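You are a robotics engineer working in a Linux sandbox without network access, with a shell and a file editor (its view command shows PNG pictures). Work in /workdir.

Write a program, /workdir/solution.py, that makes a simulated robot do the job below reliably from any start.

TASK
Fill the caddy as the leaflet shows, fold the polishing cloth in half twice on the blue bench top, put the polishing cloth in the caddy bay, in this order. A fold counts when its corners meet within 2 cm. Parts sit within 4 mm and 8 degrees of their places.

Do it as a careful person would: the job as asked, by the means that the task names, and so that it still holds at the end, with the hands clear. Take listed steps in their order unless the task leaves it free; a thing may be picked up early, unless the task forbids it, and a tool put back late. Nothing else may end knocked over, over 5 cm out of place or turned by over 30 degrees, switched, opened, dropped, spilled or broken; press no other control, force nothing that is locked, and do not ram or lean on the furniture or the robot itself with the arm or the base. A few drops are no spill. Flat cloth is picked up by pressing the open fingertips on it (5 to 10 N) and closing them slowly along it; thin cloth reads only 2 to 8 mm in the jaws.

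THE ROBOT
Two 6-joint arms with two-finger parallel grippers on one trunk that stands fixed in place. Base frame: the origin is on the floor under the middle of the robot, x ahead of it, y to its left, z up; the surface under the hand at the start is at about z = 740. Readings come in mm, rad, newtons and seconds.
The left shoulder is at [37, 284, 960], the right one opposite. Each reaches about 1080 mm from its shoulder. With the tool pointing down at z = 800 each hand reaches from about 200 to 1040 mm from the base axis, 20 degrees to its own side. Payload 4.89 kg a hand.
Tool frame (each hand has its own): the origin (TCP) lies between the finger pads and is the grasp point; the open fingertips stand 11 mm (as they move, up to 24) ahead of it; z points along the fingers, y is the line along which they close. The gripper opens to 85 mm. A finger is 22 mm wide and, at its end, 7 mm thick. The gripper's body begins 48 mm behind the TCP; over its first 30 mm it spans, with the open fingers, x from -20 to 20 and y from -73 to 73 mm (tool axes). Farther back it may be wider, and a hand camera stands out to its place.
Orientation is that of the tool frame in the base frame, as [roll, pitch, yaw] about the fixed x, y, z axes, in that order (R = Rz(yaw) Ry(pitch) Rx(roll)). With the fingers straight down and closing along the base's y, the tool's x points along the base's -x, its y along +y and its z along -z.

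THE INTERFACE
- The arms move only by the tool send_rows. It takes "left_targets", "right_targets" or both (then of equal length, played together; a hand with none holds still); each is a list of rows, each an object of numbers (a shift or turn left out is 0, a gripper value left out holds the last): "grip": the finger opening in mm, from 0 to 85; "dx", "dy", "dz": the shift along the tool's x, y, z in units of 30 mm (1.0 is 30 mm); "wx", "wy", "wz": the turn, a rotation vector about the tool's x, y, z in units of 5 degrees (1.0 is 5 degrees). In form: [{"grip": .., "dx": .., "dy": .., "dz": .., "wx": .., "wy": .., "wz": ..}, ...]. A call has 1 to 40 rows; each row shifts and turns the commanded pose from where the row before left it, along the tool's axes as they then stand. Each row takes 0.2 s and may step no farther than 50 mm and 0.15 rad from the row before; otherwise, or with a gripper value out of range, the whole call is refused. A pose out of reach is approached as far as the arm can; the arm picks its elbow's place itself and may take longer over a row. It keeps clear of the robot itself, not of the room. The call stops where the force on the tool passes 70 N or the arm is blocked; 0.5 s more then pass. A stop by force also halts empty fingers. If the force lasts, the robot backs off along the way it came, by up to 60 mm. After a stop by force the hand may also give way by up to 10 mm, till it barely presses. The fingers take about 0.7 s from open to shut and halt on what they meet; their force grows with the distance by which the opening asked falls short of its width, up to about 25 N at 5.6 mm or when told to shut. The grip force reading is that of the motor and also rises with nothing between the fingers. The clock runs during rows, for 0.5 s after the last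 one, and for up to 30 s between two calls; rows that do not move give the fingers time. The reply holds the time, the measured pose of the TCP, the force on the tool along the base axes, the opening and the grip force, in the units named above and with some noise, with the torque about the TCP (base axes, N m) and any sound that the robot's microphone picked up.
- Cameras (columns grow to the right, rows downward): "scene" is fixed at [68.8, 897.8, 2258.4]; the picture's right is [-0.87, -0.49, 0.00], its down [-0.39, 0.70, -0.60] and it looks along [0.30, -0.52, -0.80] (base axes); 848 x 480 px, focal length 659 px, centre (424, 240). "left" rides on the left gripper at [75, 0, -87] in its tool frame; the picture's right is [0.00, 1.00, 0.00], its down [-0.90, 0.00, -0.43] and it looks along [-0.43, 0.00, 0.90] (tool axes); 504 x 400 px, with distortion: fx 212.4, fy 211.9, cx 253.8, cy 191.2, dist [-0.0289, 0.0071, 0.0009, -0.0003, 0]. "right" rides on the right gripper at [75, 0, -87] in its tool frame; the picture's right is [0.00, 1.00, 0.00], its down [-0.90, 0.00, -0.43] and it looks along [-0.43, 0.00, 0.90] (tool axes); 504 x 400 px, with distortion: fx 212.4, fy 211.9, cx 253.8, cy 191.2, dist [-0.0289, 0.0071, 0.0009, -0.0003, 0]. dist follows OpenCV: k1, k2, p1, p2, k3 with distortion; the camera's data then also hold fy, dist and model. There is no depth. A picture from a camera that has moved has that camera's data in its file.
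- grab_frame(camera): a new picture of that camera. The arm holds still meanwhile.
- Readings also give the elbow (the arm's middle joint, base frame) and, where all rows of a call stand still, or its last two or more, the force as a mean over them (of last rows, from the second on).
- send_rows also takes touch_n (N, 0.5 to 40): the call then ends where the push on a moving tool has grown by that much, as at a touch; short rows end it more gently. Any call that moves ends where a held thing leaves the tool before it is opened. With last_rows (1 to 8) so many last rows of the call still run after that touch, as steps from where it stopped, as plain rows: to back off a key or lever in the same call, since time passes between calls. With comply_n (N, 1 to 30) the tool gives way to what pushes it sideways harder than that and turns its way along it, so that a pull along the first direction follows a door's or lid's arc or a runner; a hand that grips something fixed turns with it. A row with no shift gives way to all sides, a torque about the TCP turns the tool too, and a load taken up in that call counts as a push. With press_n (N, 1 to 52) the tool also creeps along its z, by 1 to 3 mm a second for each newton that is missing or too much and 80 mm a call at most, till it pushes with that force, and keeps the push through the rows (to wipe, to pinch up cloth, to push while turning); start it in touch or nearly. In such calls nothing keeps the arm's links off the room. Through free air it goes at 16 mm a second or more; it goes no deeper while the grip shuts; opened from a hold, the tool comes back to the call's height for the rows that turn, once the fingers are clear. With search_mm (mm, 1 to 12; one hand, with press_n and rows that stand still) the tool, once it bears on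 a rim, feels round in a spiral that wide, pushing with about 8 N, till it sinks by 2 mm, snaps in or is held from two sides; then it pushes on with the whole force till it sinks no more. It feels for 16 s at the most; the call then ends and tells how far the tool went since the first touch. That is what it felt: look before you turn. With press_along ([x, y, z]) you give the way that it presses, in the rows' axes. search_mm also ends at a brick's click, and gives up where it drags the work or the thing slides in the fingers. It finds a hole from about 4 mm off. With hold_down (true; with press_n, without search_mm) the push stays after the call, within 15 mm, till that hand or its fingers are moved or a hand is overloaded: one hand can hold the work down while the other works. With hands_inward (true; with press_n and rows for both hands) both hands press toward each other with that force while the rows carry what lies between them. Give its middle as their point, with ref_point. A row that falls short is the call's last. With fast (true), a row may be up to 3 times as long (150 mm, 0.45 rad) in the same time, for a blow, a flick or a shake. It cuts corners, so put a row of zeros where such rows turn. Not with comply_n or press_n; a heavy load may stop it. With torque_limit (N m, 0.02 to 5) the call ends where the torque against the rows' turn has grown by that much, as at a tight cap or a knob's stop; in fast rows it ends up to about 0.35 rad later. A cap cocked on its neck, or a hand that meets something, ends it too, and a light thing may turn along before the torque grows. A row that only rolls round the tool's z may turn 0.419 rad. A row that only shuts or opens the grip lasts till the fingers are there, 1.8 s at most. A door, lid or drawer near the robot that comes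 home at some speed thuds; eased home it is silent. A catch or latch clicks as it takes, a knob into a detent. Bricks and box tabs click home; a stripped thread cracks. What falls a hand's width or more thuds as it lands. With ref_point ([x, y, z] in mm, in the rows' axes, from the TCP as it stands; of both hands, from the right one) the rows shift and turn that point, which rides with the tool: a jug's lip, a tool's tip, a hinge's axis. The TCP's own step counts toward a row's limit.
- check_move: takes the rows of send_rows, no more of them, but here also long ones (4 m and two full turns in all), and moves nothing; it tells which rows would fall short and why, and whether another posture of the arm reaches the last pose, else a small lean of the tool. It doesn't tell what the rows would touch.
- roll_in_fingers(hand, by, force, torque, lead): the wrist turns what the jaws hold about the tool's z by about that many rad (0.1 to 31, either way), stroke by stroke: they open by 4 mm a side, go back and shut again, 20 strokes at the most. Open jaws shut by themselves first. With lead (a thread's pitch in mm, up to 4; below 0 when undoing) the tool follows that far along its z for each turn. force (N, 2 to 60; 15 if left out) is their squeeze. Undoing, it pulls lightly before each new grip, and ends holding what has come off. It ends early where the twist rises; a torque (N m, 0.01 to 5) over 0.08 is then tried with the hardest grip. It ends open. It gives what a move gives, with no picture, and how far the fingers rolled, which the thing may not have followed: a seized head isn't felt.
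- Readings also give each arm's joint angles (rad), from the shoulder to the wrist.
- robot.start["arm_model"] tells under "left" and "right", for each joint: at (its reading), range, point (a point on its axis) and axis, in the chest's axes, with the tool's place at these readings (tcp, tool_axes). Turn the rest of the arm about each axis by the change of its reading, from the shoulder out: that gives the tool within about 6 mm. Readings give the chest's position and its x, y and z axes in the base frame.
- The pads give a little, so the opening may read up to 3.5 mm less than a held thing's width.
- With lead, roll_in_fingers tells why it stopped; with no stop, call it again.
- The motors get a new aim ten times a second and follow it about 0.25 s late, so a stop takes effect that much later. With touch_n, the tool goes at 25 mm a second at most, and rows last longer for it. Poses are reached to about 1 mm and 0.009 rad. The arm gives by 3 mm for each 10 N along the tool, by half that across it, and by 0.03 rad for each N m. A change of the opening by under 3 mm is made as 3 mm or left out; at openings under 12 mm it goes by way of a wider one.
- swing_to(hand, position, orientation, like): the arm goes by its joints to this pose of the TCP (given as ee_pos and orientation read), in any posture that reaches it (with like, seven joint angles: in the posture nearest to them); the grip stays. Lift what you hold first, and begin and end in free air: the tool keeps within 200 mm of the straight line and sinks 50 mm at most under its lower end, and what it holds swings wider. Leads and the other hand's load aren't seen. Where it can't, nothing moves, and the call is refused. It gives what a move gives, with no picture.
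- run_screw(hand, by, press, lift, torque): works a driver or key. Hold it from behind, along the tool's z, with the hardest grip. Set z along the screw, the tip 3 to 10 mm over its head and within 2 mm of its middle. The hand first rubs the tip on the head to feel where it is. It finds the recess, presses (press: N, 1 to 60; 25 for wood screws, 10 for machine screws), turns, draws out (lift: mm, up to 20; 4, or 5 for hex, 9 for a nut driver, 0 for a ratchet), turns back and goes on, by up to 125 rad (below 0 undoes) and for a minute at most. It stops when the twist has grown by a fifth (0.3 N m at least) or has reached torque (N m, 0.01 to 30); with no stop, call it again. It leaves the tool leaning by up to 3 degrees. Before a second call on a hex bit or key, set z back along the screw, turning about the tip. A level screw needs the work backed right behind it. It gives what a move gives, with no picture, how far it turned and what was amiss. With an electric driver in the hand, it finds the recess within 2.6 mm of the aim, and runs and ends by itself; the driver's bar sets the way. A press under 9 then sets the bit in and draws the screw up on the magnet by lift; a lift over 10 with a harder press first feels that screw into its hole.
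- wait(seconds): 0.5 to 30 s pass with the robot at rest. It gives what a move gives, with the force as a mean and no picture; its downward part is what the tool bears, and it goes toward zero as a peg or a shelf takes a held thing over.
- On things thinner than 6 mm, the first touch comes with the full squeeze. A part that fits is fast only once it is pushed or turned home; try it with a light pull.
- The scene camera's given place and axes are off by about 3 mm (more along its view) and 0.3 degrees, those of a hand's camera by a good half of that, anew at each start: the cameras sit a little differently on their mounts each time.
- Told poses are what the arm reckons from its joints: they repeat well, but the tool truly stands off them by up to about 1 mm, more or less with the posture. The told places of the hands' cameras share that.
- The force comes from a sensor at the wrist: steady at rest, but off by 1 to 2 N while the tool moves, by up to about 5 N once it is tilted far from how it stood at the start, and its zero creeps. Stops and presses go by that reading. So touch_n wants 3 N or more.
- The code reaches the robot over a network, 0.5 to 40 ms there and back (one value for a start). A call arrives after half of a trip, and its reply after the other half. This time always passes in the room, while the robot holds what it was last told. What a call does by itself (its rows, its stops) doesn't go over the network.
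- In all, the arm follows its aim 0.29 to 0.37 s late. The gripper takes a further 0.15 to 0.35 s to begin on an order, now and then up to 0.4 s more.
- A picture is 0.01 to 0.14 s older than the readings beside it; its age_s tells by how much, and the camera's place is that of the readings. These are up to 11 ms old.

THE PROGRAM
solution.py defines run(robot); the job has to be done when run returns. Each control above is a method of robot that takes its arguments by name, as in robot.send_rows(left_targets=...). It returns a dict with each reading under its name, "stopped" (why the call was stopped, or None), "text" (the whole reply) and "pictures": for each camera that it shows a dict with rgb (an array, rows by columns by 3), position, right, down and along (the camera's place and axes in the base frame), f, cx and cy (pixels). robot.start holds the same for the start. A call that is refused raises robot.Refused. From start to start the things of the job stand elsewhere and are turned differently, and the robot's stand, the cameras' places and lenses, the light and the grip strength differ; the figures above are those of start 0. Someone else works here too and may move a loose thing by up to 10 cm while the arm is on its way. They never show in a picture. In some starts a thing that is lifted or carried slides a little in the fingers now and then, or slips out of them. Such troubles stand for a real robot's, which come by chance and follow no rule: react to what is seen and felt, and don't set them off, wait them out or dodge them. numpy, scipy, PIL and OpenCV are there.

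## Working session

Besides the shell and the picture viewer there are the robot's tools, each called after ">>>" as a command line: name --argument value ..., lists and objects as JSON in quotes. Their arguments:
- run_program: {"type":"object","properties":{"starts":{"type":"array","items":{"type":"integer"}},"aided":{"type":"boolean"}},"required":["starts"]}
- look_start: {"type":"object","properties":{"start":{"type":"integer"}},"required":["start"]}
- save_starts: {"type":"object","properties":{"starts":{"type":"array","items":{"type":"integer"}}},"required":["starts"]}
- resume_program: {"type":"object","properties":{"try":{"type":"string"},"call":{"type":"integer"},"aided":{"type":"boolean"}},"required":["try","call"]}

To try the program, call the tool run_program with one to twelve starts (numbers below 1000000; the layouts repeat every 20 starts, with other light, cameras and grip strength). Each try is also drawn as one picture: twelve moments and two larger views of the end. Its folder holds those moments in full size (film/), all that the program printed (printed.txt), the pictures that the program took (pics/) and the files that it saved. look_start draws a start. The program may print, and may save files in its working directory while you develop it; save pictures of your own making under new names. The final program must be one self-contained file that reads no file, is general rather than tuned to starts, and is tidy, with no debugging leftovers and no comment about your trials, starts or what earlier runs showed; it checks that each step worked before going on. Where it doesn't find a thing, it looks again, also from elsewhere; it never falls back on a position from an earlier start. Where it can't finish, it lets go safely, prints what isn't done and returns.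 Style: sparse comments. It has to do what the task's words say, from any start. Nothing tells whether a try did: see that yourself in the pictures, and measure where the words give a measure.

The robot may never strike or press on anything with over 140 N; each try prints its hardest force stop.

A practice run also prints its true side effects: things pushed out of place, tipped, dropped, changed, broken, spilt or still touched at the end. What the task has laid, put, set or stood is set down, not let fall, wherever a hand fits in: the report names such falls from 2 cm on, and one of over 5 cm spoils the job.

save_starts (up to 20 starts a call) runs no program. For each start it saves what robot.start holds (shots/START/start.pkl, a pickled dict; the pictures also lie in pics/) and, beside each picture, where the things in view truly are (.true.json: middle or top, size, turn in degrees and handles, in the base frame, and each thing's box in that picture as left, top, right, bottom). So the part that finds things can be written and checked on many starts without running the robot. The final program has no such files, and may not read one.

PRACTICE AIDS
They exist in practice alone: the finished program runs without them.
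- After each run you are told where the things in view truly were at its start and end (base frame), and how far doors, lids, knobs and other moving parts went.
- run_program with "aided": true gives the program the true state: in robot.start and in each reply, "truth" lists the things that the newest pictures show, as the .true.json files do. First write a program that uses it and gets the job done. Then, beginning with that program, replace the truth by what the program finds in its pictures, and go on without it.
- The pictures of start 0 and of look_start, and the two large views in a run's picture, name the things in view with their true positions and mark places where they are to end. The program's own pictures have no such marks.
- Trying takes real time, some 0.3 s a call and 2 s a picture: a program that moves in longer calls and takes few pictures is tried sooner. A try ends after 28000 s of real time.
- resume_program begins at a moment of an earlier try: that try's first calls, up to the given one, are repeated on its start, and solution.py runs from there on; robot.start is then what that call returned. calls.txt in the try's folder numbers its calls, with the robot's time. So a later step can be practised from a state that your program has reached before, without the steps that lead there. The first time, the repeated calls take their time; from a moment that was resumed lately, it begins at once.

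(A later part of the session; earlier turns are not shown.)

```bash
cd /workdir; cat dev/base.py
```

```text
import time, pickle
import numpy as np
import cv2
from scipy.spatial.transform import Rotation as Rot

HANDS = ("left", "right")
DOWN = np.diag([-1.0, 1.0, -1.0])
UP = np.array([0.0, 0.0, 1.0])


def unit(v):
    v = np.asarray(v, float)
    return v / np.linalg.norm(v)

def at(xy, z):
    return np.array([xy[0], xy[1], z], float)

def turn(axis, angle):
    return Rot.from_rotvec(unit(axis) * angle).as_matrix()

def down(yaw=0.0):
    return turn(UP, yaw) @ DOWN

def heading(v):
    return float(np.arctan2(v[1], v[0]))

def wrap(a, period=2*np.pi):
    return (a + period / 2) % period - period / 2


class Arms:
    def __init__(self, robot):
        self.robot = robot
        self.last = robot.start
        self.n = 0

    def pose(self, hand):
        return (np.array(self.last[hand + "_ee_pos"], float),
                Rot.from_euler("xyz", self.last[hand + "_orientation"]).as_matrix())

    def force(self, hand):
        return np.array(self.last[hand + "_force"], float)

    def opening(self, hand):
        return self.last[hand + "_opening"]

    def send(self, rows, **kw):
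        self.last = self.robot.send_rows(**{h + "_targets": r for h, r in rows.items()}, **kw)
        if "short" in self.last["text"]:
            print("   SHORT:", [l[:150] for l in self.last["text"].split("\n") if "short" in l][0])
        if self.last["stopped"]:
            "as was asked" in self.last["stopped"] or print("   stopped:", self.last["stopped"][:110])
        return self.last["stopped"]

    def rows(self, paths, step, spin=0.14):
        now = {h: self.pose(h) for h in paths}
        rows = {h: [] for h in paths}
        for k in range(max(len(p) for p in paths.values())):
            goal = {h: p[min(k, len(p) - 1)] for h, p in paths.items()}
            spins = {h: Rot.from_matrix(now[h][1].T @ goal[h][1]).as_rotvec() for h in paths}
            n = max(max(np.linalg.norm(goal[h][0] - now[h][0]) / step, np.linalg.norm(spins[h]) / spin) for h in paths)
            n = max(1, int(np.ceil(n - 1e-6)))
            for h in paths:
                p, R = now[h]
                for i in range(n):
                    d = R.T @ (goal[h][0] - p) / n / 30
                    w = np.degrees(spins[h]) / n / 5
                    row = dict(zip(("dx", "dy", "dz", "wx", "wy", "wz"), map(float, (*d, *w))))
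                    if len(goal[h]) > 2:
                        row["grip"] = float(goal[h][2])
                    rows[h].append(row)
                    R = R @ Rot.from_rotvec(spins[h] / n).as_matrix()
                now[h] = goal[h][:2]
        return rows

    def go(self, paths, step=45, **kw):
        rows = self.rows(paths, step)
        n = len(next(iter(rows.values())))
        for i in range(0, n, 40):
            stop = self.send({h: r[i:i + 40] for h, r in rows.items()}, **kw)
            if stop:
                return stop

    def move(self, hand, *path, **kw):
        return self.go({hand: list(path)}, **kw)

    def grip(self, hands, width):
        self.send({h: [{"grip": float(width)}] for h in hands})

    def snap(self, cam, tag=""):
        r = self.robot.grab_frame(camera=cam)
        self.n += 1
        pickle.dump(r, open(f"snap{self.n:02d}_{cam}{tag}.pkl", "wb"))
        self.truth = r.get("truth")
        return r

    def say(self, tag, hands=HANDS):
        print(f"[{self.last['time']:.1f}] {tag}", *[f"| {h[0]} {self.last[h+'_ee_pos']} F{self.last[h+'_force']} o{self.last[h+'_opening']} g{self.last[h+'_grip_force']}" for h in hands])


def things(r, name):
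    t = r["truth"]
    if isinstance(t, dict): t = t["things"]
    return [x for x in t if x["name"] == name]

LAYOUT = {621:0,595:1,754:2,636:3,506:4,507:5,447:6,599:7,576:8,482:9,582:10,559:11,558:13,552:14,553:15,561:16,449:17,564:19}
def layout(robot):
    c = things(robot.start, "grey caddy")[0]["centre"]
    if int(c[0]) == 505: return 12 if c[1] > -280 else 18
    return LAYOUT[int(c[0])]

def cloth(A):
    return things(A.last, "polishing cloth")[0]

def tip(w):
    return float(np.interp(w, [0, 20, 40, 55, 70, 85], [24.3, 24, 22.5, 20.3, 16.6, 11]))

def pinch(A, h, xy, R, w, slide=(0, 0), press=7, z0=742, n=5):
    A.move(h, (at(xy, 850), R, w), (at(xy, z0 + tip(w) + 8), R, w))
    A.move(h, (at(xy, 745), R), step=3, touch_n=3)
    zt = A.pose(h)[0][2]
    d = R.T @ at(slide, 0) / 30 / n
    A.send({h: [{}] + [{"grip": float(g), "dx": d[0], "dy": d[1], "dz": d[2]} for g in np.linspace(w, 0, n + 1)[1:]] + [{}] * 3}, press_n=press)
    A.say(f"pinched, touch z {zt}", [h])

def pinch2(A, P, Rs, w, press=7, z0=742, n=8, slide=(0, 0)):
    A.go({h: [(at(P[h], 860), Rs[h], w), (at(P[h], z0 + tip(w) + 6), Rs[h], w)] for h in P})
    for h in P:
        A.move(h, (at(P[h], 745), Rs[h]), step=3, touch_n=3)
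    zt = [float(A.pose(h)[0][2]) for h in P]
    rows = {}
    for h in P:
        d = Rs[h].T @ at(slide, 0) / 30 / n
        rows[h] = [{}] + [{"grip": float(g), "dx": d[0], "dy": d[1], "dz": d[2]} for g in np.linspace(w, 0, n + 1)[1:]] + [{}] * 3
    A.send(rows, press_n=press)
    print("pinch", zt, [A.opening(h) for h in P])

class Frame:
    def __init__(self, A):
        self.A = A
        own = np.array(cloth(A)["own_corners"])[:, :2]
        self.m = m = own.mean(0)
        self.idx = [int(np.argmax((own - m) @ s)) for s in ([-1, 1], [-1, -1], [1, 1], [1, -1])]
        NL, NR, FL, FR = self.c = own[self.idx]
        self.u = unit(FL + FR - NL - NR); self.v = np.array([-self.u[1], self.u[0]])
    def loc(self, o):
        return str([[int(round((p[:2] - self.m) @ self.u)), int(round((p[:2] - self.m) @ self.v)), int(p[2])-740] for p in np.array(o)]).replace(" ", "")
    def own(self):
        return np.array(cloth(self.A)["own_corners"])[self.idx]
    def show(self, tag, full=False):
        c = cloth(self.A)
        print(tag, self.loc(self.own()), c["top_z"], c["lies_open"], self.loc(c["corners"]) if full else "")

def lay(A, Rs, d, L, z1=770, step=15):
    # hanging length L; bottom edge stays where it first touches
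    P = {h: A.pose(h)[0][:2] for h in Rs}
    A.go({h: [(at(P[h] + d * L * np.sin(a) * (0.8 + 0.2 * a / 1.571), z1 + (L - 12) * np.cos(a) * (1 - 0.25 * a / 1.571)), Rs[h]) for a in np.linspace(0, np.pi / 2, 7)] for h in Rs}, step=step)

def fold1(A, F, shift=0):
    u, v = F.u, F.v
    NL, NR, FL, FR = F.c
    yaw = heading(u)
    Rs = {"left": down(yaw - np.pi / 2), "right": down(yaw + np.pi / 2)}
    P = {"left": (NL + FL) / 2 - 20 * v, "right": (NR + FR) / 2 + 20 * v}
    pinch2(A, P, Rs, 50)
    A.go({h: [(at(P[h], 800), Rs[h]), (at(P[h], 935), Rs[h]), (at(P[h] - (80 + shift) * u, 935), Rs[h])] for h in HANDS}, step=15)
    lay(A, Rs, u, 150)
    A.grip(HANDS, 30)
    A.go({h: [(A.pose(h)[0] + [0, 0, 100], Rs[h])] for h in HANDS})

def spread(F):
    o = F.own()
    return round(float(np.linalg.norm(o[:, None] - o[None], axis=2).max()), 1)

def lay2(A, Rs, d, H, D, lean=0.0, zl=750, step=12, w=22):
    # fingertips go from H above the low height, D along d
    ax = np.cross(UP, at(d, 0))
    T = {h: (A.pose(h)[0] + 24 * A.pose(h)[1][:, 2])[:2] for h in Rs}
    def pose(h, s, z, a):
        R = turn(ax, a) @ Rs[h]
        return at(T[h] + d * s, z) - 24 * R[:, 2], R
    pts = [(0, H, 0), (0.25 * H, 0.92 * H, 0.1), (0.6 * H, 0.6 * H, 0.4), (0.9 * H, 0.25 * H, 0.8), (1.1 * H, 0.06 * H, 1), (D, 0, 1)]
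    A.go({h: [pose(h, s, zl + z, lean * k) for s, z, k in pts] for h in Rs}, step=step)
    return {h: pose(h, D, zl, lean) for h in Rs}

def fold2(A, F, tilt, w, off, lean, D, bias=0):
    o = F.own()[:, :2]
    v = unit(o[0] + o[2] - o[1] - o[3]); u = np.array([v[1], -v[0]]); yaw = heading(u)
    c = o.mean(0) + 77 * u + bias * v
    T = turn([0, 1, 0], -np.radians(tilt))
    Rs = {"left": down(yaw) @ T, "right": down(yaw + np.pi) @ T}
    P = {"left": c - off * u, "right": c + off * u}
    A.go({"left": [(at(P["left"] + 100 * v - 30 * u, 870), Rs["left"])], "right": [(at(P["right"] - 100 * v + 30 * u, 870), Rs["right"])]})
    pinch2(A, P, Rs, w, z0=748)
    A.go({h: [(at(P[h], 800), Rs[h]), (at(P[h], 915), Rs[h]), (at(P[h] + 120 * v, 915), Rs[h])] for h in HANDS}, step=15)
    F.show("up")
    E = lay2(A, Rs, -v, 112, D, lean, 752)
    F.show("laid")
    A.grip(HANDS, 22)
    A.go({h: [(E[h][0] + at(-v * 25, 15), E[h][1]), (E[h][0] + at(-v * 50, 110), Rs[h])] for h in HANDS}, step=15)
    A.move("left", (at(c + 300 * v, 950), down(yaw)))
    A.move("right", (at(c, 900), down(yaw + 1.5), 85), (at(c, 880), down(yaw), 85))
    A.snap("right"); F.show("fold2", True); print("SPREAD", spread(F))
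    return u, v, c

def lay3(A, Rs, d, pts, lean=0.0, zl=752, step=15):
    ax = np.cross(UP, at(d, 0))
    T = {h: (A.pose(h)[0] + 24 * A.pose(h)[1][:, 2])[:2] for h in Rs}
    def pose(h, s, z, a):
        R = turn(ax, a) @ Rs[h]
        return at(T[h] + d * s, z) - 24 * R[:, 2], R
    A.go({h: [pose(h, s, zl + z, lean * k) for s, z, k in pts] for h in Rs}, step=step)
    return {h: pose(h, pts[-1][0], zl + pts[-1][1], lean) for h in Rs}

def rel(F, tag):
    o = F.own(); o = o - [*o[:, :2].mean(0), 740]
    print(tag, "u", np.round(o[:, :2] @ F.u).astype(int), "v", np.round(o[:, :2] @ F.v).astype(int), "z", o[:, 2].astype(int), "S", spread(F), "top", int(cloth(F.A)["top_z"]) - 740)

def grab2(A, F, tilt, w, off, bias=0, press=7, n=8):
    o = F.own()[:, :2]
    v = unit(o[0] + o[2] - o[1] - o[3]); u = np.array([v[1], -v[0]]); yaw = heading(u)
    c = o.mean(0) + 77 * u + bias * v
    T = turn([0, 1, 0], -np.radians(tilt))
    Rs = {"left": down(yaw) @ T, "right": down(yaw + np.pi) @ T}
    P = {"left": c - off * u, "right": c + off * u}
    A.go({"left": [(at(P["left"] + 100 * v - 30 * u, 870), Rs["left"])], "right": [(at(P["right"] - 100 * v + 30 * u, 870), Rs["right"])]})
    pinch2(A, P, Rs, w, z0=748, press=press, n=n)
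    A.go({h: [(at(P[h], 800), Rs[h]), (at(P[h], 915), Rs[h])] for h in HANDS}, step=15)
    return P, Rs, u, v, c

PATH = [(0, 122, 0), (70, 100, .3), (150, 60, .7), (200, 0, 1)]

def fold1(A, F, shift=0, w=50, bias=0, inset=20):
    u, v = F.u, F.v
    NL, NR, FL, FR = F.c
    yaw = heading(u)
    Rs = {"left": down(yaw - np.pi / 2), "right": down(yaw + np.pi / 2)}
    P = {"left": (NL + FL) / 2 - inset * v + bias * u, "right": (NR + FR) / 2 + inset * v + bias * u}
    pinch2(A, P, Rs, w)
    A.go({h: [(at(P[h], 800), Rs[h]), (at(P[h], 925), Rs[h]), (at(P[h] - (95 + shift) * u, 925), Rs[h])] for h in HANDS}, step=15)
    E = lay3(A, Rs, u, [(0, 135, 0), (60, 115, .3), (130, 60, .7), (175, 0, 1)], 0.5, zl=749)
    A.grip(HANDS, 20)
    A.go({h: [(E[h][0] - 35 * E[h][1][:, 2], E[h][1]), (E[h][0] + 100 * UP, Rs[h])] for h in HANDS}, step=20)

def fold2(A, F, w=74, bias=0, tilt=8, off=54, press=7):
    P, Rs, u, v, c = grab2(A, F, tilt, w, off, bias, press)
    A.go({h: [(at(P[h] - 110 * v, 915), Rs[h])] for h in HANDS}, step=20)
    E = lay3(A, Rs, v, PATH, 0.45)
    A.grip(HANDS, 25)
    A.go({h: [(E[h][0] - 40 * E[h][1][:, 2], E[h][1]), (E[h][0] + 110 * UP, Rs[h])] for h in HANDS}, step=15)
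    A.move("right", (at(c - 250 * v, 950), down(1.5), 85))

def stack(A, F):
    O = F.own()[:, :2].mean(0); g = np.array(cloth(A)["centre"])[:2]
    return O, unit(g - O)

def rot2(v, a):
    return (turn(UP, a) @ at(v, 0))[:2]

def slide(A, F, O1, e1, h="left"):
    O, e = stack(A, F)
    a = wrap(heading(e1) - heading(e))
    y1 = wrap(heading(e1), np.pi / 2)
    g, g1 = O + 120 * e, O1 + 120 * e1
    A.move(h, (at(g, 860), down(y1 - a), 75), (at(g, 775), down(y1 - a), 75))
    A.move(h, (at(g, 745), down(y1 - a)), step=3, touch_n=3)
    z = A.pose(h)[0][2]
    A.move(h, (at(g1, z), down(y1)), step=8, press_n=3)
    A.move(h, (at(g1, 860), down(y1)))

def clamp(A, T, d, lean, h="right"):
    d3 = at(d, 0)
    R = turn(np.cross(UP, -d3), lean) @ down(heading(d) + np.pi / 2)
    n = np.cos(lean) * d3 + np.sin(lean) * UP
    def pose(low, w):
        return low - tip(w) * R[:, 2] + n * w / 2, R, w
    A.move(h, pose(T - 60 * d3 + 100 * UP, 85), pose(T - 60 * d3 - 45 * UP, 85), pose(T - 10 * d3 - 45 * UP, 85), step=30)
    A.snap("left")
    A.move(h, pose(T - 6 * d3 - 20 * UP, 70), pose(T, 45), pose(T, 30), pose(T, 15), pose(T, 0), pose(T, 0), pose(T, 0), step=6)
    print("clamp", A.opening(h))
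    return R

def press_down(A, P, Rs, w, z0, press=5, hold=2):
    A.go({h: [(at(P[h], z0 + tip(w) + 25), Rs[h], w), (at(P[h], z0 + tip(w) + 4), Rs[h], w)] for h in P})
    A.send({h: [{}] * hold for h in P}, press_n=press)

def fold1(A, F, to, w=50, bias=-2, inset=20, stretch=0, tap=False, lean=0.5):
    u, v = F.u, F.v
    NL, NR, FL, FR = F.c
    yaw = heading(u); S = {"left": 1, "right": -1}
    Rs = {"left": down(yaw - np.pi / 2), "right": down(yaw + np.pi / 2)}
    P = {"left": (NL + FL) / 2 - inset * v + bias * u, "right": (NR + FR) / 2 + inset * v + bias * u}
    pinch2(A, P, Rs, w)
    A.go({h: [(at(P[h], 800), Rs[h]), (at(P[h], 925), Rs[h]), (at(P[h] + to - F.m - 95 * u + S[h] * v * stretch / 2, 925), Rs[h])] for h in HANDS}, step=15)
    print("tension", [round(float(A.force(h)[:2] @ v), 1) for h in HANDS], [A.opening(h) for h in HANDS])
    E = lay3(A, Rs, u, [(0, 135, 0), (60, 115, .3), (130, 60, .7), (175, 0, 1)], lean, zl=749)
    A.grip(HANDS, 20)
    A.go({h: [(E[h][0] - 35 * E[h][1][:, 2], E[h][1]), (E[h][0] + 70 * UP, Rs[h])] for h in HANDS}, step=20)
    rel(F, "fold1")
    if tap:
        c = F.own()[:, :2].mean(0) + 148 * u
        for d in (135, 95):
            press_down(A, {h: c + S[h] * d * v for h in HANDS}, Rs, 0, 745)
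            A.go({h: [(A.pose(h)[0] + 30 * UP, Rs[h])] for h in HANDS})
        rel(F, "tapped")

def fold2(A, F, w=74, bias=-4, tilt=8, off=54, press=7):
    P, Rs, u, v, c = grab2(A, F, tilt, w, off, bias, press)
    A.go({h: [(at(P[h] - 130 * v, 915), Rs[h])] for h in HANDS}, step=20)
    E = lay3(A, Rs, v, PATH, 0.35)
    A.grip(HANDS, 25)
    A.go({h: [(E[h][0] - 40 * E[h][1][:, 2], E[h][1]), (E[h][0] + 110 * UP, Rs[h])] for h in HANDS}, step=15)
    A.move("right", (at(c - 250 * v, 950), down(1.5), 85))
    rel(F, "fold2")


def torque(A, h):
    return np.array(A.last[h + "_wrist_torque"], float)

def settle(A, P, Rs, w, press, z0, bal):
    A.go({h: [(at(P[h], z0 + tip(w) + 30), Rs[h], w), (at(P[h], z0 + tip(w) + 9), Rs[h], w)] for h in P})
    T0 = {h: torque(A, h) for h in P}
    for h in P:
        A.move(h, (at(P[h], 745), Rs[h]), step=3, touch_n=3)
    A.send({h: [{}] * 4 for h in P}, press_n=press)
    log = []
    for k in range(1 + bal):
        t = {h: float((torque(A, h) - T0[h]) @ Rs[h][:, 0]) for h in P}
        log.append([round(t[h] / (w / 2000 + .0035), 1) for h in P])
        if k < bal:
            A.send({h: [{"wx": float(np.degrees(0.036 * t[h]) / 5)}, {}, {}] for h in P}, press_n=press)
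    return log

def jaws(A, hands, w0, w1, press, n=8, hold=3):
    A.send({h: [{}] + [{"grip": float(g)} for g in np.linspace(w0, w1, n + 1)[1:]] + [{}] * hold for h in hands}, press_n=press)

def ints(a):
    return str([int(round(x)) for x in a]).replace(" ", "")

BASE = {"left": np.array([60.0, 420.0]), "right": np.array([60.0, -420.0])}
< truncated 17 characters >):
    W = p - 242 * R[:, 2]
    r = np.sqrt(np.sum((W[:2] - BASE[h]) ** 2) - 133 ** 2)
    return 817 - np.hypot(r - 100, W[2] - 960)

def look(A, h, xy, z=960, yaw=0.0, tag=""):
    R = down(yaw)
    A.move(h, (at(xy, z) - 50 * R[:, 0], R, 85))
    A.snap(h, tag)

def fold2b(A, F, w=74, bias=-4, tilt=8, off=54, press=7, lean=0.35, stroke=True, path=PATH):
    o = F.own()[:, :2]
    v = unit(o[0] + o[2] - o[1] - o[3]); u = np.array([v[1], -v[0]]); yaw = heading(u)
    c = o.mean(0) + 77 * u + bias * v
    T = turn([0, 1, 0], -np.radians(tilt))
    near, far = ("left", "right") if slack("right", at(c + 54 * u + 70 * v, 915), down(yaw + np.pi) @ T) > 50 else ("right", "left")
    Rs = {near: down(yaw) @ T, far: down(yaw + np.pi) @ T}
    P = {near: c - off * u, far: c + off * u}
    S = {"left": 1, "right": -1}
    A.go({h: [(at(c + 1.55 * (P[h] - c) + 100 * v * S[h], 870), Rs[h], w), (at(P[h], 840), Rs[h], w)] for h in HANDS})
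    settle(A, P, Rs, w, press, 748, 0)
    jaws(A, HANDS, w, 0, press)
    d = F.own()[:, :2] - o
    print("near", near, [A.opening(h) for h in (near, far)], "dv", ints(d @ v), "du", ints(d @ u))
    A.snap(near, "pinch"); A.snap(far, "pinch")
    A.go({h: [(at(P[h], 800), Rs[h]), (at(P[h], 915), Rs[h]), (at(P[h] - 150 * v, 915), Rs[h])] for h in HANDS}, step=15)
    print([A.opening(h) for h in (near, far)], end=" "); rel(F, "up"); A.snap(near, "up")
    E = lay3(A, Rs, v, path, lean)
    rel(F, "laid")
    A.grip(HANDS, 25)
    if stroke:
        A.go({h: [(E[h][0] + at(12 * v, 9), E[h][1]), (E[h][0] + at(55 * v, 7), E[h][1]), (E[h][0] + at(55 * v, 110), Rs[h])] for h in HANDS}, step=12)
    else:
        A.go({h: [(E[h][0] - 40 * E[h][1][:, 2], E[h][1]), (E[h][0] + 110 * UP, Rs[h])] for h in HANDS}, step=15)
    rel(F, "fold2")
    A.go({h: [(at(c + 1.55 * (P[h] - c) + 150 * v * S[h], 900), Rs[h], 85), (at([450, 330 * S[h]], 980), down(-1.5 * S[h]), 85)] for h in HANDS})
    return u, v

def carry(A, F, u, v, depth=55, side=70, w=80, press=8, h="right"):
    O = F.own()[:, :2].mean(0)
    look(A, h, O + 80 * u + 80 * v, 920, heading(v), "stack")
    g = O + depth * u + side * v
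    R = down(heading(v))
    settle(A, {h: g}, {h: R}, w, press, 752, 0)
    jaws(A, [h], w, 0, press)
    A.snap(h, "cpinch")
    A.move(h, (at(g, 800), R), (at(g, 950), R), step=15)
    print("hang", A.opening(h), end=" "); rel(F, "")
    cad = things(A.robot.start, "grey caddy")[0]; a = np.radians(cad["yaw"])
    bay = np.array(cad["centre"][:2]) + rot2([0, -32.5], a)
    da = wrap(a - heading(u) + 0.7, np.pi) - 0.7
    u, v, R = rot2(u, da), rot2(v, da), turn(UP, da) @ R
    g = bay + (depth - 79) * u + (side - 78) * v
    L = 123 - depth
    A.move(h, (at(g + L * u, 950), R), (at(g + L * u, 810 + L), R), step=25)
    A.snap(h, "over")
    E = lay3(A, {h: R}, -u, [(0, L, 0), (0.3 * L, 0.85 * L, 0), (0.75 * L, 0.5 * L, 0), (L + 15, 16, 0), (L, 2, 0)], 0, zl=756)[h]
    A.move(h, (E[0] - 20 * UP, R), step=3, touch_n=3)
    A.send({h: [{}] * 3}, press_n=press)
    A.snap(h, "down")
    jaws(A, [h], 8, w + 3, press, hold=1)
    A.move(h, (at(E[0], 880), R))
    rel(F, "carried"); print("open", cloth(A)["lies_open"], "centre", ints([(np.array(cloth(A)["centre"][:2]) - bay) @ k for k in (u, v)]))
    look(A, h, bay, 900, heading(v), "end")

def feasible(A, paths):
    rows = A.rows(paths, 400, 1.0)
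    r = A.robot.check_move(**{h + "_targets": x for h, x in rows.items()})
    bad = [str(r[k])[:90] for k in r if "fall short" in k]
    if bad: print("  no:", bad[0])
    return not bad

def park(A):
    A.go({h: [(at([450, 330 * s], 980), down(0), 85)] for h, s in zip(HANDS, (1, -1))})

def relf(F, tag, a, b):
    o = F.own(); o = o - [*o[:, :2].mean(0), 740]
    print(tag, "a", ints(o[:, :2] @ a), "b", ints(o[:, :2] @ b), "z", ints(o[:, 2]), "S", int(spread(F)), "top", int(cloth(F.A)["top_z"]) - 740)

def foldA(A, F, to, s, w=50, bias=0, inset=20):
    # fold line along u; lay toward s*v
    u, v = F.u, F.v
    NL, NR, FL, FR = F.c
    d = s * v
    pn, pf = (NL + NR) / 2 + inset * u + bias * v, (FL + FR) / 2 - inset * u + bias * v
    R = down(heading(u))
    for near, far, tilt in [("right", "left", 0), ("left", "right", 0), ("right", "left", 0.2), ("left", "right", 0.2)]:
        P = {near: pn, far: pf}; Rs = {near: R, far: R @ turn([0, 1, 0], -tilt)}
        sh = to - F.m
        if feasible(A, {h: [(at(P[h], 860), Rs[h]), (at(P[h], 760), Rs[h]), (at(P[h] + sh - 95 * d, 925), Rs[h]), (at(P[h] + sh + 90 * d, 770), turn(np.cross(UP, at(d, 0)), .5) @ Rs[h])] for h in HANDS}): break
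    A.go({h: [(at(P[h], 860), Rs[h], w)] for h in P})
    settle(A, P, Rs, w, 7, 740, 0)
    jaws(A, HANDS, w, 0, 7)
    print("A", s, near, tilt, [A.opening(h) for h in (near, far)], end=" ")
    A.go({h: [(at(P[h], 800), Rs[h]), (at(P[h] + sh, 925), Rs[h]), (at(P[h] + sh - 95 * d, 925), Rs[h])] for h in HANDS}, step=15)
    E = lay3(A, Rs, d, [(0, 135, 0), (60, 115, .3), (130, 60, .7), (175, 0, 1)], 0.5, zl=749)
    A.grip(HANDS, 20)
    A.go({h: [(E[h][0] - 35 * E[h][1][:, 2], E[h][1]), (E[h][0] + 100 * UP, Rs[h])] for h in HANDS}, step=20)
    relf(F, "fold1", u, d)
    park(A)

def foldB(A, F, e1, s, w=74, bias=-6, skew=0, tilt=8, off=54, press=7, lean=0.35, path=PATH):
    o = F.own()[:, :2]
    u = unit(o[2] + o[3] - o[0] - o[1]); v = rot2(u, np.pi / 2); yaw = heading(u)
    e1 = v * np.sign(v @ e1); d = s * u
    c = o.mean(0) + 77 * e1 + bias * d
    T = turn([0, 1, 0], -np.radians(tilt))
    S = {"left": 1, "right": -1}
    Rs = {h: down(yaw - S[h] * np.pi / 2) @ T for h in HANDS}
    P = {h: c + S[h] * (off * v + skew * u) for h in HANDS}
    A.go({h: [(at(c + 2 * (P[h] - c), 870), Rs[h], w), (at(P[h], 840), Rs[h], w)] for h in HANDS})
    settle(A, P, Rs, w, press, 745, 0)
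    jaws(A, HANDS, w, 0, press)
    D = F.own()[:, :2] - o
    print("B", s, [A.opening(h) for h in HANDS], "along", ints(D @ d), "across", ints(D @ e1))
    A.snap("left", "pinch"); A.snap("right", "pinch")
    A.go({h: [(at(P[h], 800), Rs[h]), (at(P[h], 915), Rs[h]), (at(P[h] - 130 * d, 915), Rs[h])] for h in HANDS}, step=15)
    E = lay3(A, Rs, d, path, lean)
    A.grip(HANDS, 25)
    A.go({h: [(E[h][0] - 40 * E[h][1][:, 2], E[h][1]), (E[h][0] + 110 * UP, Rs[h])] for h in HANDS}, step=15)
    relf(F, "fold2", e1, d)
    park(A)
    return e1, d

def carryB(A, F, a, b, depth=110, side=70, w=80, press=8, h="right"):
    # closes along a; the long flap lies toward -a and holds O
    O = F.own()[:, :2].mean(0)
    g = O + depth * a + side * b
    R = down(wrap(heading(b), np.pi))
    look(A, h, O + 80 * a + 80 * b, 920, wrap(heading(b), np.pi), "stack")
    settle(A, {h: g}, {h: R}, w, press, 752, 0)
    jaws(A, [h], w, 0, press)
    A.snap(h, "cpinch")
    A.move(h, (at(g, 800), R), (at(g, 900), R), step=15)
    print(A.opening(h), end=" "); relf(F, "hang", a, b)
    cad = things(A.robot.start, "grey caddy")[0]; y = np.radians(cad["yaw"])
    bay = np.array(cad["centre"][:2]) + rot2([0, -32.5], y)
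    da = wrap(y - heading(a), np.pi / 2)
    a, b, R = rot2(a, da), rot2(b, da), turn(UP, da) @ R
    g = bay + (depth - 79) * a + (side - 78) * b
    L = depth - 40
    A.move(h, (at(g - L * a, 930), R), (at(g - L * a, 810 + L), R), step=25)
    A.snap(h, "over")
    E = lay3(A, {h: R}, a, [(0, L, 0), (0.3 * L, 0.85 * L, 0), (0.8 * L, 0.5 * L, 0), (L + 8, 20, 0), (L, 2, 0)], 0, zl=756)[h]
    A.move(h, (E[0] - 20 * UP, R), step=3, touch_n=3)
    A.send({h: [{}] * 3}, press_n=press)
    A.snap(h, "down")
    jaws(A, [h], 8, w + 3, press, hold=1)
    A.move(h, (at(E[0], 880), R))
    print(cloth(A)["lies_open"], end=" "); relf(F, "carried", a, b)
    look(A, h, bay, 920, heading(-R[:, 0]), "end")

def foldR(A, F, to, s, w=50, inset=20):
    # fold line along v, turned a quarter in the air; lay toward s*v
    u, v = F.u, F.v
    NL, NR, FL, FR = F.c
    yaw = heading(u); S = {"left": 1, "right": -1}
    Rs = {"left": down(yaw - np.pi / 2), "right": down(yaw - np.pi / 2)}
    P = {"left": (NL + FL) / 2 - inset * v, "right": (NR + FR) / 2 + inset * v}
    A.go({h: [(at(P[h], 860), Rs[h], w)] for h in P})
    settle(A, P, Rs, w, 7, 740, 0)
    jaws(A, HANDS, w, 0, 7)
    print("R", s, [A.opening(h) for h in HANDS], end=" ")
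    d = s * v
    A.go({h: [(at(P[h], 800), Rs[h])] + [(at(F.m + k * (to - 95 * d - F.m) + rot2(P[h] - F.m, k * np.pi / 2), 925), turn(UP, k * np.pi / 2) @ Rs[h]) for k in np.linspace(0, 1, 10)] for h in HANDS}, step=18)
    Rs = {h: turn(UP, np.pi / 2) @ Rs[h] for h in HANDS}
    E = lay3(A, Rs, d, [(0, 135, 0), (60, 115, .3), (130, 60, .7), (175, 0, 1)], 0.5, zl=749)
    A.grip(HANDS, 20)
    A.go({h: [(E[h][0] - 35 * E[h][1][:, 2], E[h][1]), (E[h][0] + 100 * UP, Rs[h])] for h in HANDS}, step=20)
    F.idx = [F.idx[i] for i in (2, 0, 3, 1)]
    relf(F, "fold1", u, d)
    park(A)

def foldB(A, F, e1, s, w=78, bias=0, tilt=8, off=54, press=7, lean=0.75, path=PATH, back=170):
    o = F.own()[:, :2]
    u = unit(o[2] + o[3] - o[0] - o[1]); v = rot2(u, np.pi / 2); yaw = heading(u)
    e1 = v * np.sign(v @ e1); d = s * u
    c = o.mean(0) + 77 * e1 + bias * d
    T = turn([0, 1, 0], -np.radians(tilt))
    S = {"left": 1, "right": -1}
    Rs = {h: down(yaw - S[h] * np.pi / 2) @ T for h in HANDS}
    P = {h: c + S[h] * off * v for h in HANDS}
    A.go({h: [(at(c + 2 * (P[h] - c), 870), Rs[h], w), (at(P[h], 840), Rs[h], w)] for h in HANDS})
    settle(A, P, Rs, w, press, 745, 0)
    jaws(A, HANDS, w, 0, press)
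    D = F.own()[:, :2] - o
    print("B", s, [A.opening(h) for h in HANDS], "along", ints(D @ d), "across", ints(D @ e1))
    A.snap("left", "pinch"); A.snap("right", "pinch")
    A.go({h: [(at(P[h], 800), Rs[h]), (at(P[h], 915), Rs[h]), (at(P[h] - back * d, 915), Rs[h])] for h in HANDS}, step=15)
    print([A.opening(h) for h in HANDS], end=" "); relf(F, "up", e1, d)
    A.snap("left", "up"); A.snap("right", "up")
    E = lay3(A, Rs, d, path, lean)
    A.snap("left", "laid"); A.snap("right", "laid")
    A.grip(HANDS, 18)
    A.go({h: [(E[h][0] - 45 * E[h][1][:, 2], E[h][1]), (E[h][0] + 110 * UP, Rs[h])] for h in HANDS}, step=15)
    relf(F, "fold2", e1, d)
    park(A)
    return e1, d

def carryC(A, F, a, b, depth=110, side=70, w=78, press=8, h="right"):
    O = F.own()[:, :2].mean(0)
    g = O + depth * a + side * b
    R = down(wrap(heading(b), np.pi))
    look(A, h, O + 80 * a + 80 * b, 920, wrap(heading(b), np.pi), "stack")
    settle(A, {h: g}, {h: R}, w, press, 752, 0)
    jaws(A, [h], w, 0, press)
    A.snap(h, "cpinch")
    A.move(h, (at(g, 800), R), (at(g, 900), R), step=15)
    print(A.opening(h), end=" "); relf(F, "hang", a, b)
    cad = things(A.robot.start, "grey caddy")[0]; y = np.radians(cad["yaw"])
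    bay = np.array(cad["centre"][:2]) + rot2([0, -32.5], y)
    da = min((wrap(y + k * np.pi / 2 - heading(a)) for k in (0, 1, 2)), key=abs)
    a, b, R = rot2(a, da), rot2(b, da), turn(UP, da) @ R
    g = bay + (depth - 79) * a + (side - 78) * b
    A.move(h, (at(g - 170 * a, 930), R), (at(g - 170 * a, 870), R), step=25)
    A.snap(h, "over")
    E = lay3(A, {h: R}, a, [(0, 90, 0), (50, 55, 0), (110, 40, 0), (160, 30, 0), (185, 15, 0), (170, 2, 0)], 0, zl=756, step=10)[h]
    A.move(h, (E[0] - 20 * UP, R), step=3, touch_n=3)
    A.send({h: [{}] * 3}, press_n=press)
    A.snap(h, "down")
    jaws(A, [h], 8, w + 3, press, hold=1)
    A.move(h, (at(E[0], 880), R))
    print(cloth(A)["lies_open"], end=" "); relf(F, "carried", a, b)
    look(A, h, bay, 920, heading(-R[:, 0]), "end")

def foldC(A, F, e1, xe, w=78, tilt=8, off=54, press=7, lean=0.6):
    S = {"left": 1, "right": -1}
    T = turn([0, 1, 0], -np.radians(tilt))
    for k in range(3):
        o = F.own()[:, :2]
        u = unit(o[2] + o[3] - o[0] - o[1]); v = rot2(u, np.pi / 2); yaw = heading(u)
        e1 = v * np.sign(v @ e1)
        c = o.mean(0) + 77 * e1
        Rs = {h: down(yaw - S[h] * np.pi / 2) @ T for h in HANDS}
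        P = {h: c + S[h] * off * v for h in HANDS}
        if k == 0: A.go({h: [(at(c + 2 * (P[h] - c), 870), Rs[h], w), (at(P[h], 840), Rs[h], w)] for h in HANDS})
        settle(A, P, Rs, w, press, 745, 0)
        jaws(A, HANDS, w, 0, press)
        D = F.own()[:, :2] - o
        print("C", [A.opening(h) for h in HANDS], "along", ints(D @ u), "across", ints(D @ e1))
        A.snap("left", "pinch"); A.snap("right", "pinch")
        if abs(D @ e1 @ [.5, .5, -.5, -.5]) < 5 or k == 2: break
        jaws(A, HANDS, 8, w + 4, press, hold=1)
        A.go({h: [(at(P[h], 810), Rs[h])] for h in HANDS})
    X, Y = np.eye(2)
    e1 = Y * np.sign(Y @ e1)
    R1 = {h: down(-S[h] * np.pi / 2) @ T for h in HANDS}
    Q = {h: np.array([xe - 35, 130]) + S[h] * off * Y for h in HANDS}
    A.go({h: [(at(P[h], 800), Rs[h]), (at(P[h], 915), Rs[h]), (at(Q[h], 915), R1[h]), (at(Q[h], 820), R1[h])] for h in HANDS}, step=15)
    E = lay3(A, R1, X, [(40, 30, 0), (100, 20, .6), (150, 5, 1), (180, 0, 1)], lean, step=10)
    A.grip(HANDS, 25)
    A.go({h: [(E[h][0] - 45 * E[h][1][:, 2], E[h][1]), (E[h][0] + 110 * UP, R1[h])] for h in HANDS}, step=15)
    relf(F, "fold2", e1, X)
    park(A)

def clamp2(A, H, d, lean=0.7, h="right"):
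    d3 = at(d, 0)
    R = turn(np.cross(UP, -d3), lean) @ down(heading(d) - np.pi / 2)
    n = np.cos(lean) * d3 + np.sin(lean) * UP
    def pose(s, z, w):
        return at(H + s * d, z) - tip(w) * R[:, 2] + n * w / 2, R, w
    A.move(h, pose(-75, 840, 85), pose(-75, 703, 85), step=30)
    A.snap(h, "edge")
    A.move(h, pose(-12, 703, 85), pose(-10, 745, 85), step=10)
    for w, s in ((60, -8), (35, -5), (18, -2), (0, 0)):
        A.move(h, pose(s, 750 + s / 2, w), pose(s, 750 + s / 2, w), step=20)
    A.snap(h, "clamped")
    return R

def carryD(A, F, xe, flip, depth=40, h="right"):
    d = unit([1, 1]); s = rot2(d, np.pi / 2)
    H = np.array([xe - 7, 90])
    slide(A, F, H - depth * d, d)
    A.move("left", (at([520, 520], 980), down(0), 85))
    relf(F, "edge", d, s)
    R = clamp2(A, H, d)
    Rv = down(heading(d) - np.pi / 2)
    A.move(h, (A.pose(h)[0] + at(15 * d, 30), R), (at(H + 90 * d, 900), Rv), (at(H + 170 * d, 985), Rv), step=15)
    print(A.opening(h), end=" "); relf(F, "hang", d, s)
    cad = things(A.robot.start, "grey caddy")[0]; y = np.radians(cad["yaw"])
    bay = np.array(cad["centre"][:2]) + rot2([0, -32.5], y)
    drag = d if flip else -d
    da = min((wrap(y + k * np.pi / 4 - heading(drag)) for k in (1, 3)), key=abs)
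    drag, Rv = rot2(drag, da), turn(UP, da) @ Rv
    A.move(h, (at(bay - 170 * drag, 1040), Rv), (at(bay - 170 * drag, 965), Rv), step=25)
    A.snap(h, "over")
    E = lay3(A, {h: Rv}, drag, [(40, 175, 0), (110, 135, .2), (170, 85, .5), (220, 35, .8), (255, 0, 1)], 0.5, zl=756, step=12)[h]
    A.snap(h, "down")
    A.grip([h], 20)
    A.move(h, (E[0] - 50 * E[1][:, 2], E[1]), (E[0] + 130 * UP, Rv), step=15)
    print("flip", flip, cloth(A)["lies_open"], end=" "); relf(F, "carried", drag, rot2(drag, np.pi / 2))
    look(A, h, bay, 930, heading(-Rv[:, 0]), "end")
```

```bash
cd /workdir; cat dev/exp17.py; cat dev/cam.py; cat dev/sheet.py
```

```text
def run(robot):
    A = Arms(robot); F = Frame(A)
    V = {14: 0, 0: 1, 10: 2, 13: 3, 6: 4, 9: 5, 15: 6, 17: 7}[layout(robot)]
    xe = things(A.last, "blue bench top")[0]["top"][0] - 340
    s1 = (1, -1)[V % 2]
    park(A)
    if V < 4: foldA(A, F, np.array([xe + 200, F.m[1]]), s1, bias=-1.5)
    else: foldR(A, F, np.array([xe + 200, F.m[1]]), s1)
    foldC(A, F, s1 * F.v, xe)
    carryD(A, F, xe, V // 2 % 2)
import numpy as np, cv2, pickle, json, glob
def load(n): return pickle.load(open(f'/workdir/shots/{n}/start.pkl','rb'))
def truth(n):
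    out={}
    for f in sorted(glob.glob(f'/workdir/shots/{n}/pics/*.true.json')):
        for t in json.load(open(f))['things']:
            k=(t['name'],tuple(t.get('centre',t.get('top'))))
            out[k]=t
    return list(out.values())
def project(pic,P):
    d=np.asarray(P,float)-np.array(pic['position'])
    z=d@np.array(pic['along']); x=d@np.array(pic['right'])/z; y=d@np.array(pic['down'])/z
    k1,k2,p1,p2,k3=pic.get('dist',[0]*5)
    r=x*x+y*y; g=1+k1*r+k2*r*r+k3*r**3
    return np.stack([pic['f']*(x*g+2*p1*x*y+p2*(r+2*x*x))+pic['cx'], pic.get('fy',pic['f'])*(y*g+p1*(r+2*y*y)+2*p2*x*y)+pic['cy']],-1)
import sys,glob,cv2,numpy as np,os
# sheet.py runprefix cols width pattern...
runs=sorted(glob.glob(f'/workdir/runs/{sys.argv[1]}*')); cols=int(sys.argv[2]); W=int(sys.argv[3])
if os.path.isdir('/workdir/runs/'+sys.argv[1]): runs=['/workdir/runs/'+sys.argv[1]]
fs=[]
for run in runs:
    for p in sys.argv[4:]:
        sl=slice(None)
        if '@' in p: p,s=p.split('@'); sl=eval('np.s_['+s+']')
        g=[f for f in (sorted(glob.glob(f'{run}/pics/{p}*.png')) or sorted(glob.glob(f'{run}/{p}*.png'))) if '/000_' not in f]
        fs+=list(np.atleast_1d(np.array(g)[sl]))
H=int(W*400/504); ims=[]
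for f in fs:
    im=cv2.imread(f)
    if os.environ.get('CROP') and im.shape[1]==504: x0,y0,x1,y1=map(int,os.environ['CROP'].split(',')); im=im[y0:y1,x0:x1]
    s=min(W/im.shape[1],H/im.shape[0]); im=cv2.resize(im,None,fx=s,fy=s,interpolation=cv2.INTER_AREA if s<1 else cv2.INTER_CUBIC)
    c=np.zeros((H,W,3),np.uint8); c[:im.shape[0],:im.shape[1]]=im[:H,:W]
    cv2.putText(c,f.split('/')[3].split('start')[1]+':'+os.path.basename(f)[:-4],(4,14),0,0.5,(0,0,255),1); ims.append(c)
while len(ims)%cols: ims.append(ims[0]*0)
cv2.imwrite('/workdir/v/s.png',np.vstack([np.hstack(ims[i:i+cols]) for i in range(0,len(ims),cols)]))
print(len(fs))
```

```bash
cd /workdir; ls runs | tail -10; for d in runs/018*; do echo $d; cat $d/printed.txt; done; python3 dev/sheet.py 018 4 400 '*right@-1:'
```

```text
017_start14
017_start6
018_start0
018_start10
018_start13
018_start14
018_start15
018_start17
018_start6
018_start9
runs/018_start0
A -1 right 0 [2.4, 2.4] fold1 a [-160,-156,158,158] b [-1,1,-3,2] z [3,1,3,1] S 318 top 9
C [3.8, 3.5] along [38,38,-34,-33] across [-4,-4,7,7]
C [4.5, 3.8] along [38,38,-14,-13] across [-4,-4,24,25]
C [10.1, 8.8] along [30,28,-13,-11] across [11,11,14,16]
fold2 a [-16,-8,8,16] b [0,-6,44,-36] z [1,1,9,1] S 80 top 29
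edge a [-7,-8,36,-21] b [12,1,20,-33] z [-15,-14,-4,-4] S 78 top 22
3.5 hang a [34,31,-69,4] b [0,-8,33,-24] z [262,240,1,252] S 282 top 262
flip 0 0.26 carried a [39,29,-98,30] b [-1,12,-42,31] z [16,5,5,35] S 150 top 45
runs/018_start10
A 1 right 0 [2.2, 2.2] fold1 a [-159,-158,158,159] b [0,-1,0,1] z [1,2,1,3] S 317 top 15
C [4.4, 4.4] along [37,37,-30,-29] across [-1,0,4,4]
fold2 a [0,0,1,-2] b [-6,-3,5,5] z [4,6,3,1] S 11 top 21
edge a [-3,-3,4,2] b [4,3,-2,-5] z [-12,-4,-6,-9] S 11 top 21
4.1 hang a [0,1,0,-1] b [6,3,-3,-6] z [257,259,250,244] S 18 top 259
flip 1 0.25 carried a [5,8,-3,-10] b [3,1,-1,-4] z [14,13,11,13] S 18 top 43
runs/018_start13
A -1 right 0 [6.4, 4.3] fold1 a [-160,-156,158,158] b [-1,1,-2,2] z [3,1,3,1] S 317 top 8
C [4.3, 4.8] along [35,36,-33,-29] across [0,-1,3,3]
fold2 a [-4,-2,-2,8] b [0,2,6,-8] z [6,4,1,2] S 18 top 23
edge a [-3,0,4,-2] b [3,3,5,-11] z [-2,-4,-12,-1] S 20 top 35
4.3 hang a [1,1,-1,-1] b [3,3,5,-11] z [258,254,242,253] S 20 top 258
flip 1 0.26 carried a [9,4,-12,-1] b [2,3,5,-11] z [15,14,12,9] S 21 top 32
runs/018_start14
A 1 right 0 [4.8, 2.4] fold1 a [-160,-158,158,159] b [1,-1,0,0] z [1,2,1,3] S 318 top 14
C [4.3, 4.3] along [35,35,-34,-34] across [-3,-2,1,0]
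fold2 a [-2,-2,2,0] b [-5,-3,4,4] z [4,6,3,1] S 9 top 22
edge a [-3,-4,4,3] b [2,2,-1,-3] z [-10,-3,-6,-9] S 10 top 22
4.3 hang a [0,2,0,-2] b [4,2,-3,-3] z [256,259,249,243] S 17 top 259
flip 0 0.26 carried a [4,2,-2,-4] b [-3,0,1,2] z [8,10,7,5] S 9 top 31
runs/018_start15
R 1 [2.3, 2.3]    SHORT: right hand out of reach, approached as far as the arm can: row 19 (row 19: joint 3 at its end (1 is at the shoulder); short by 7.0 mm and 0.017 rad)
   SHORT: right hand out of reach, approached as far as the arm can: row 1 (row 1: joint 3 at its end (1 is at the shoulder); short by 14.0 mm and 0.017 rad)
fold1 a [-159,-159,158,160] b [3,0,0,-4] z [1,3,1,3] S 319 top 17
C [4.4, 4.0] along [31,34,-34,-36] across [2,2,-5,-2]
   stopped: stopped in row 2 (right hand): the held thing left the tool; the commanded pose is now the measured one
C [4.4, 4.4] along [32,39,-29,-28] across [1,-5,-1,1]
fold2 a [20,-22,2,0] b [-25,22,2,2] z [1,1,3,1] S 63 top 28
edge a [6,-6,0,0] b [25,-26,1,0] z [-30,0,-7,-11] S 60 top 25
4.0 hang a [5,0,-2,-3] b [35,-32,-1,-3] z [252,260,250,244] S 67 top 260
flip 1 0.27 carried a [-4,5,3,-3] b [25,-20,-1,-4] z [35,29,10,12] S 46 top 35
runs/018_start17
R -1 [2.4, 2.4] fold1 a [-159,-159,159,160] b [0,0,0,1] z [3,1,3,1] S 319 top 10
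C [4.8, 4.8] along [35,35,-33,-33] across [-2,-1,-2,-2]
fold2 a [2,0,-2,2] b [-3,-2,5,1] z [7,4,1,2] S 10 top 24
edge a [-2,-2,3,2] b [-3,-1,4,0] z [-2,-6,-15,-7] S 15 top 24
   SHORT: right hand out of reach, approached as far as the arm can: row 19 (row 19: the arm would meet the robot's body; short by 6.0 mm and 0.0 rad)
4.4 hang a [2,0,-1,-1] b [-1,1,-4,4] z [260,256,228,252] S 32 top 260
flip 1 0.26 carried a [12,6,-19,1] b [0,1,-3,1] z [5,9,23,11] S 35 top 28
runs/018_start6
R 1 [2.4, 2.4] fold1 a [-159,-159,158,160] b [2,0,-1,-2] z [1,2,1,3] S 319 top 6
C [5.9, 3.5] along [31,34,-32,-35] across [3,2,-3,-2]
fold2 a [22,-12,-4,-7] b [-25,5,9,12] z [1,2,2,1] S 47 top 24
edge a [3,-6,1,2] b [25,-9,-6,-11] z [-29,1,0,-2] S 46 top 24
   SHORT: right hand out of reach, approached as far as the arm can: row 19 (row 19: the arm would meet the robot's body; short by 7.0 mm and 0.0 rad)
3.8 hang a [-12,5,4,3] b [33,-11,-8,-13] z [251,258,248,243] S 49 top 258
flip 0 0.27 carried a [-6,5,2,0] b [-28,8,7,13] z [33,20,7,5] S 50 top 33
runs/018_start9
R -1 [2.4, 6.0] fold1 a [-156,-161,159,158] b [-1,3,-2,0] z [3,1,3,1] S 320 top 15
C [6.4, 6.4] along [37,34,-29,-31] across [0,-3,1,0]
fold2 a [2,-5,0,4] b [0,-2,2,0] z [7,4,1,2] S 9 top 24
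edge a [1,-6,2,2] b [0,2,0,-2] z [1,-5,-10,-3] S 11 top 21
   SHORT: right hand out of reach, approached as far as the arm can: row 4 (row 4: the arm would meet the robot's body; short by 9.0 mm and 0.0 rad)
4.3 hang a [1,0,-1,-1] b [2,2,-2,-2] z [255,257,239,250] S 18 top 257
flip 0 0.27 carried a [0,6,-6,0] b [-5,-2,3,4] z [11,8,5,7] S 13 top 27
8
```

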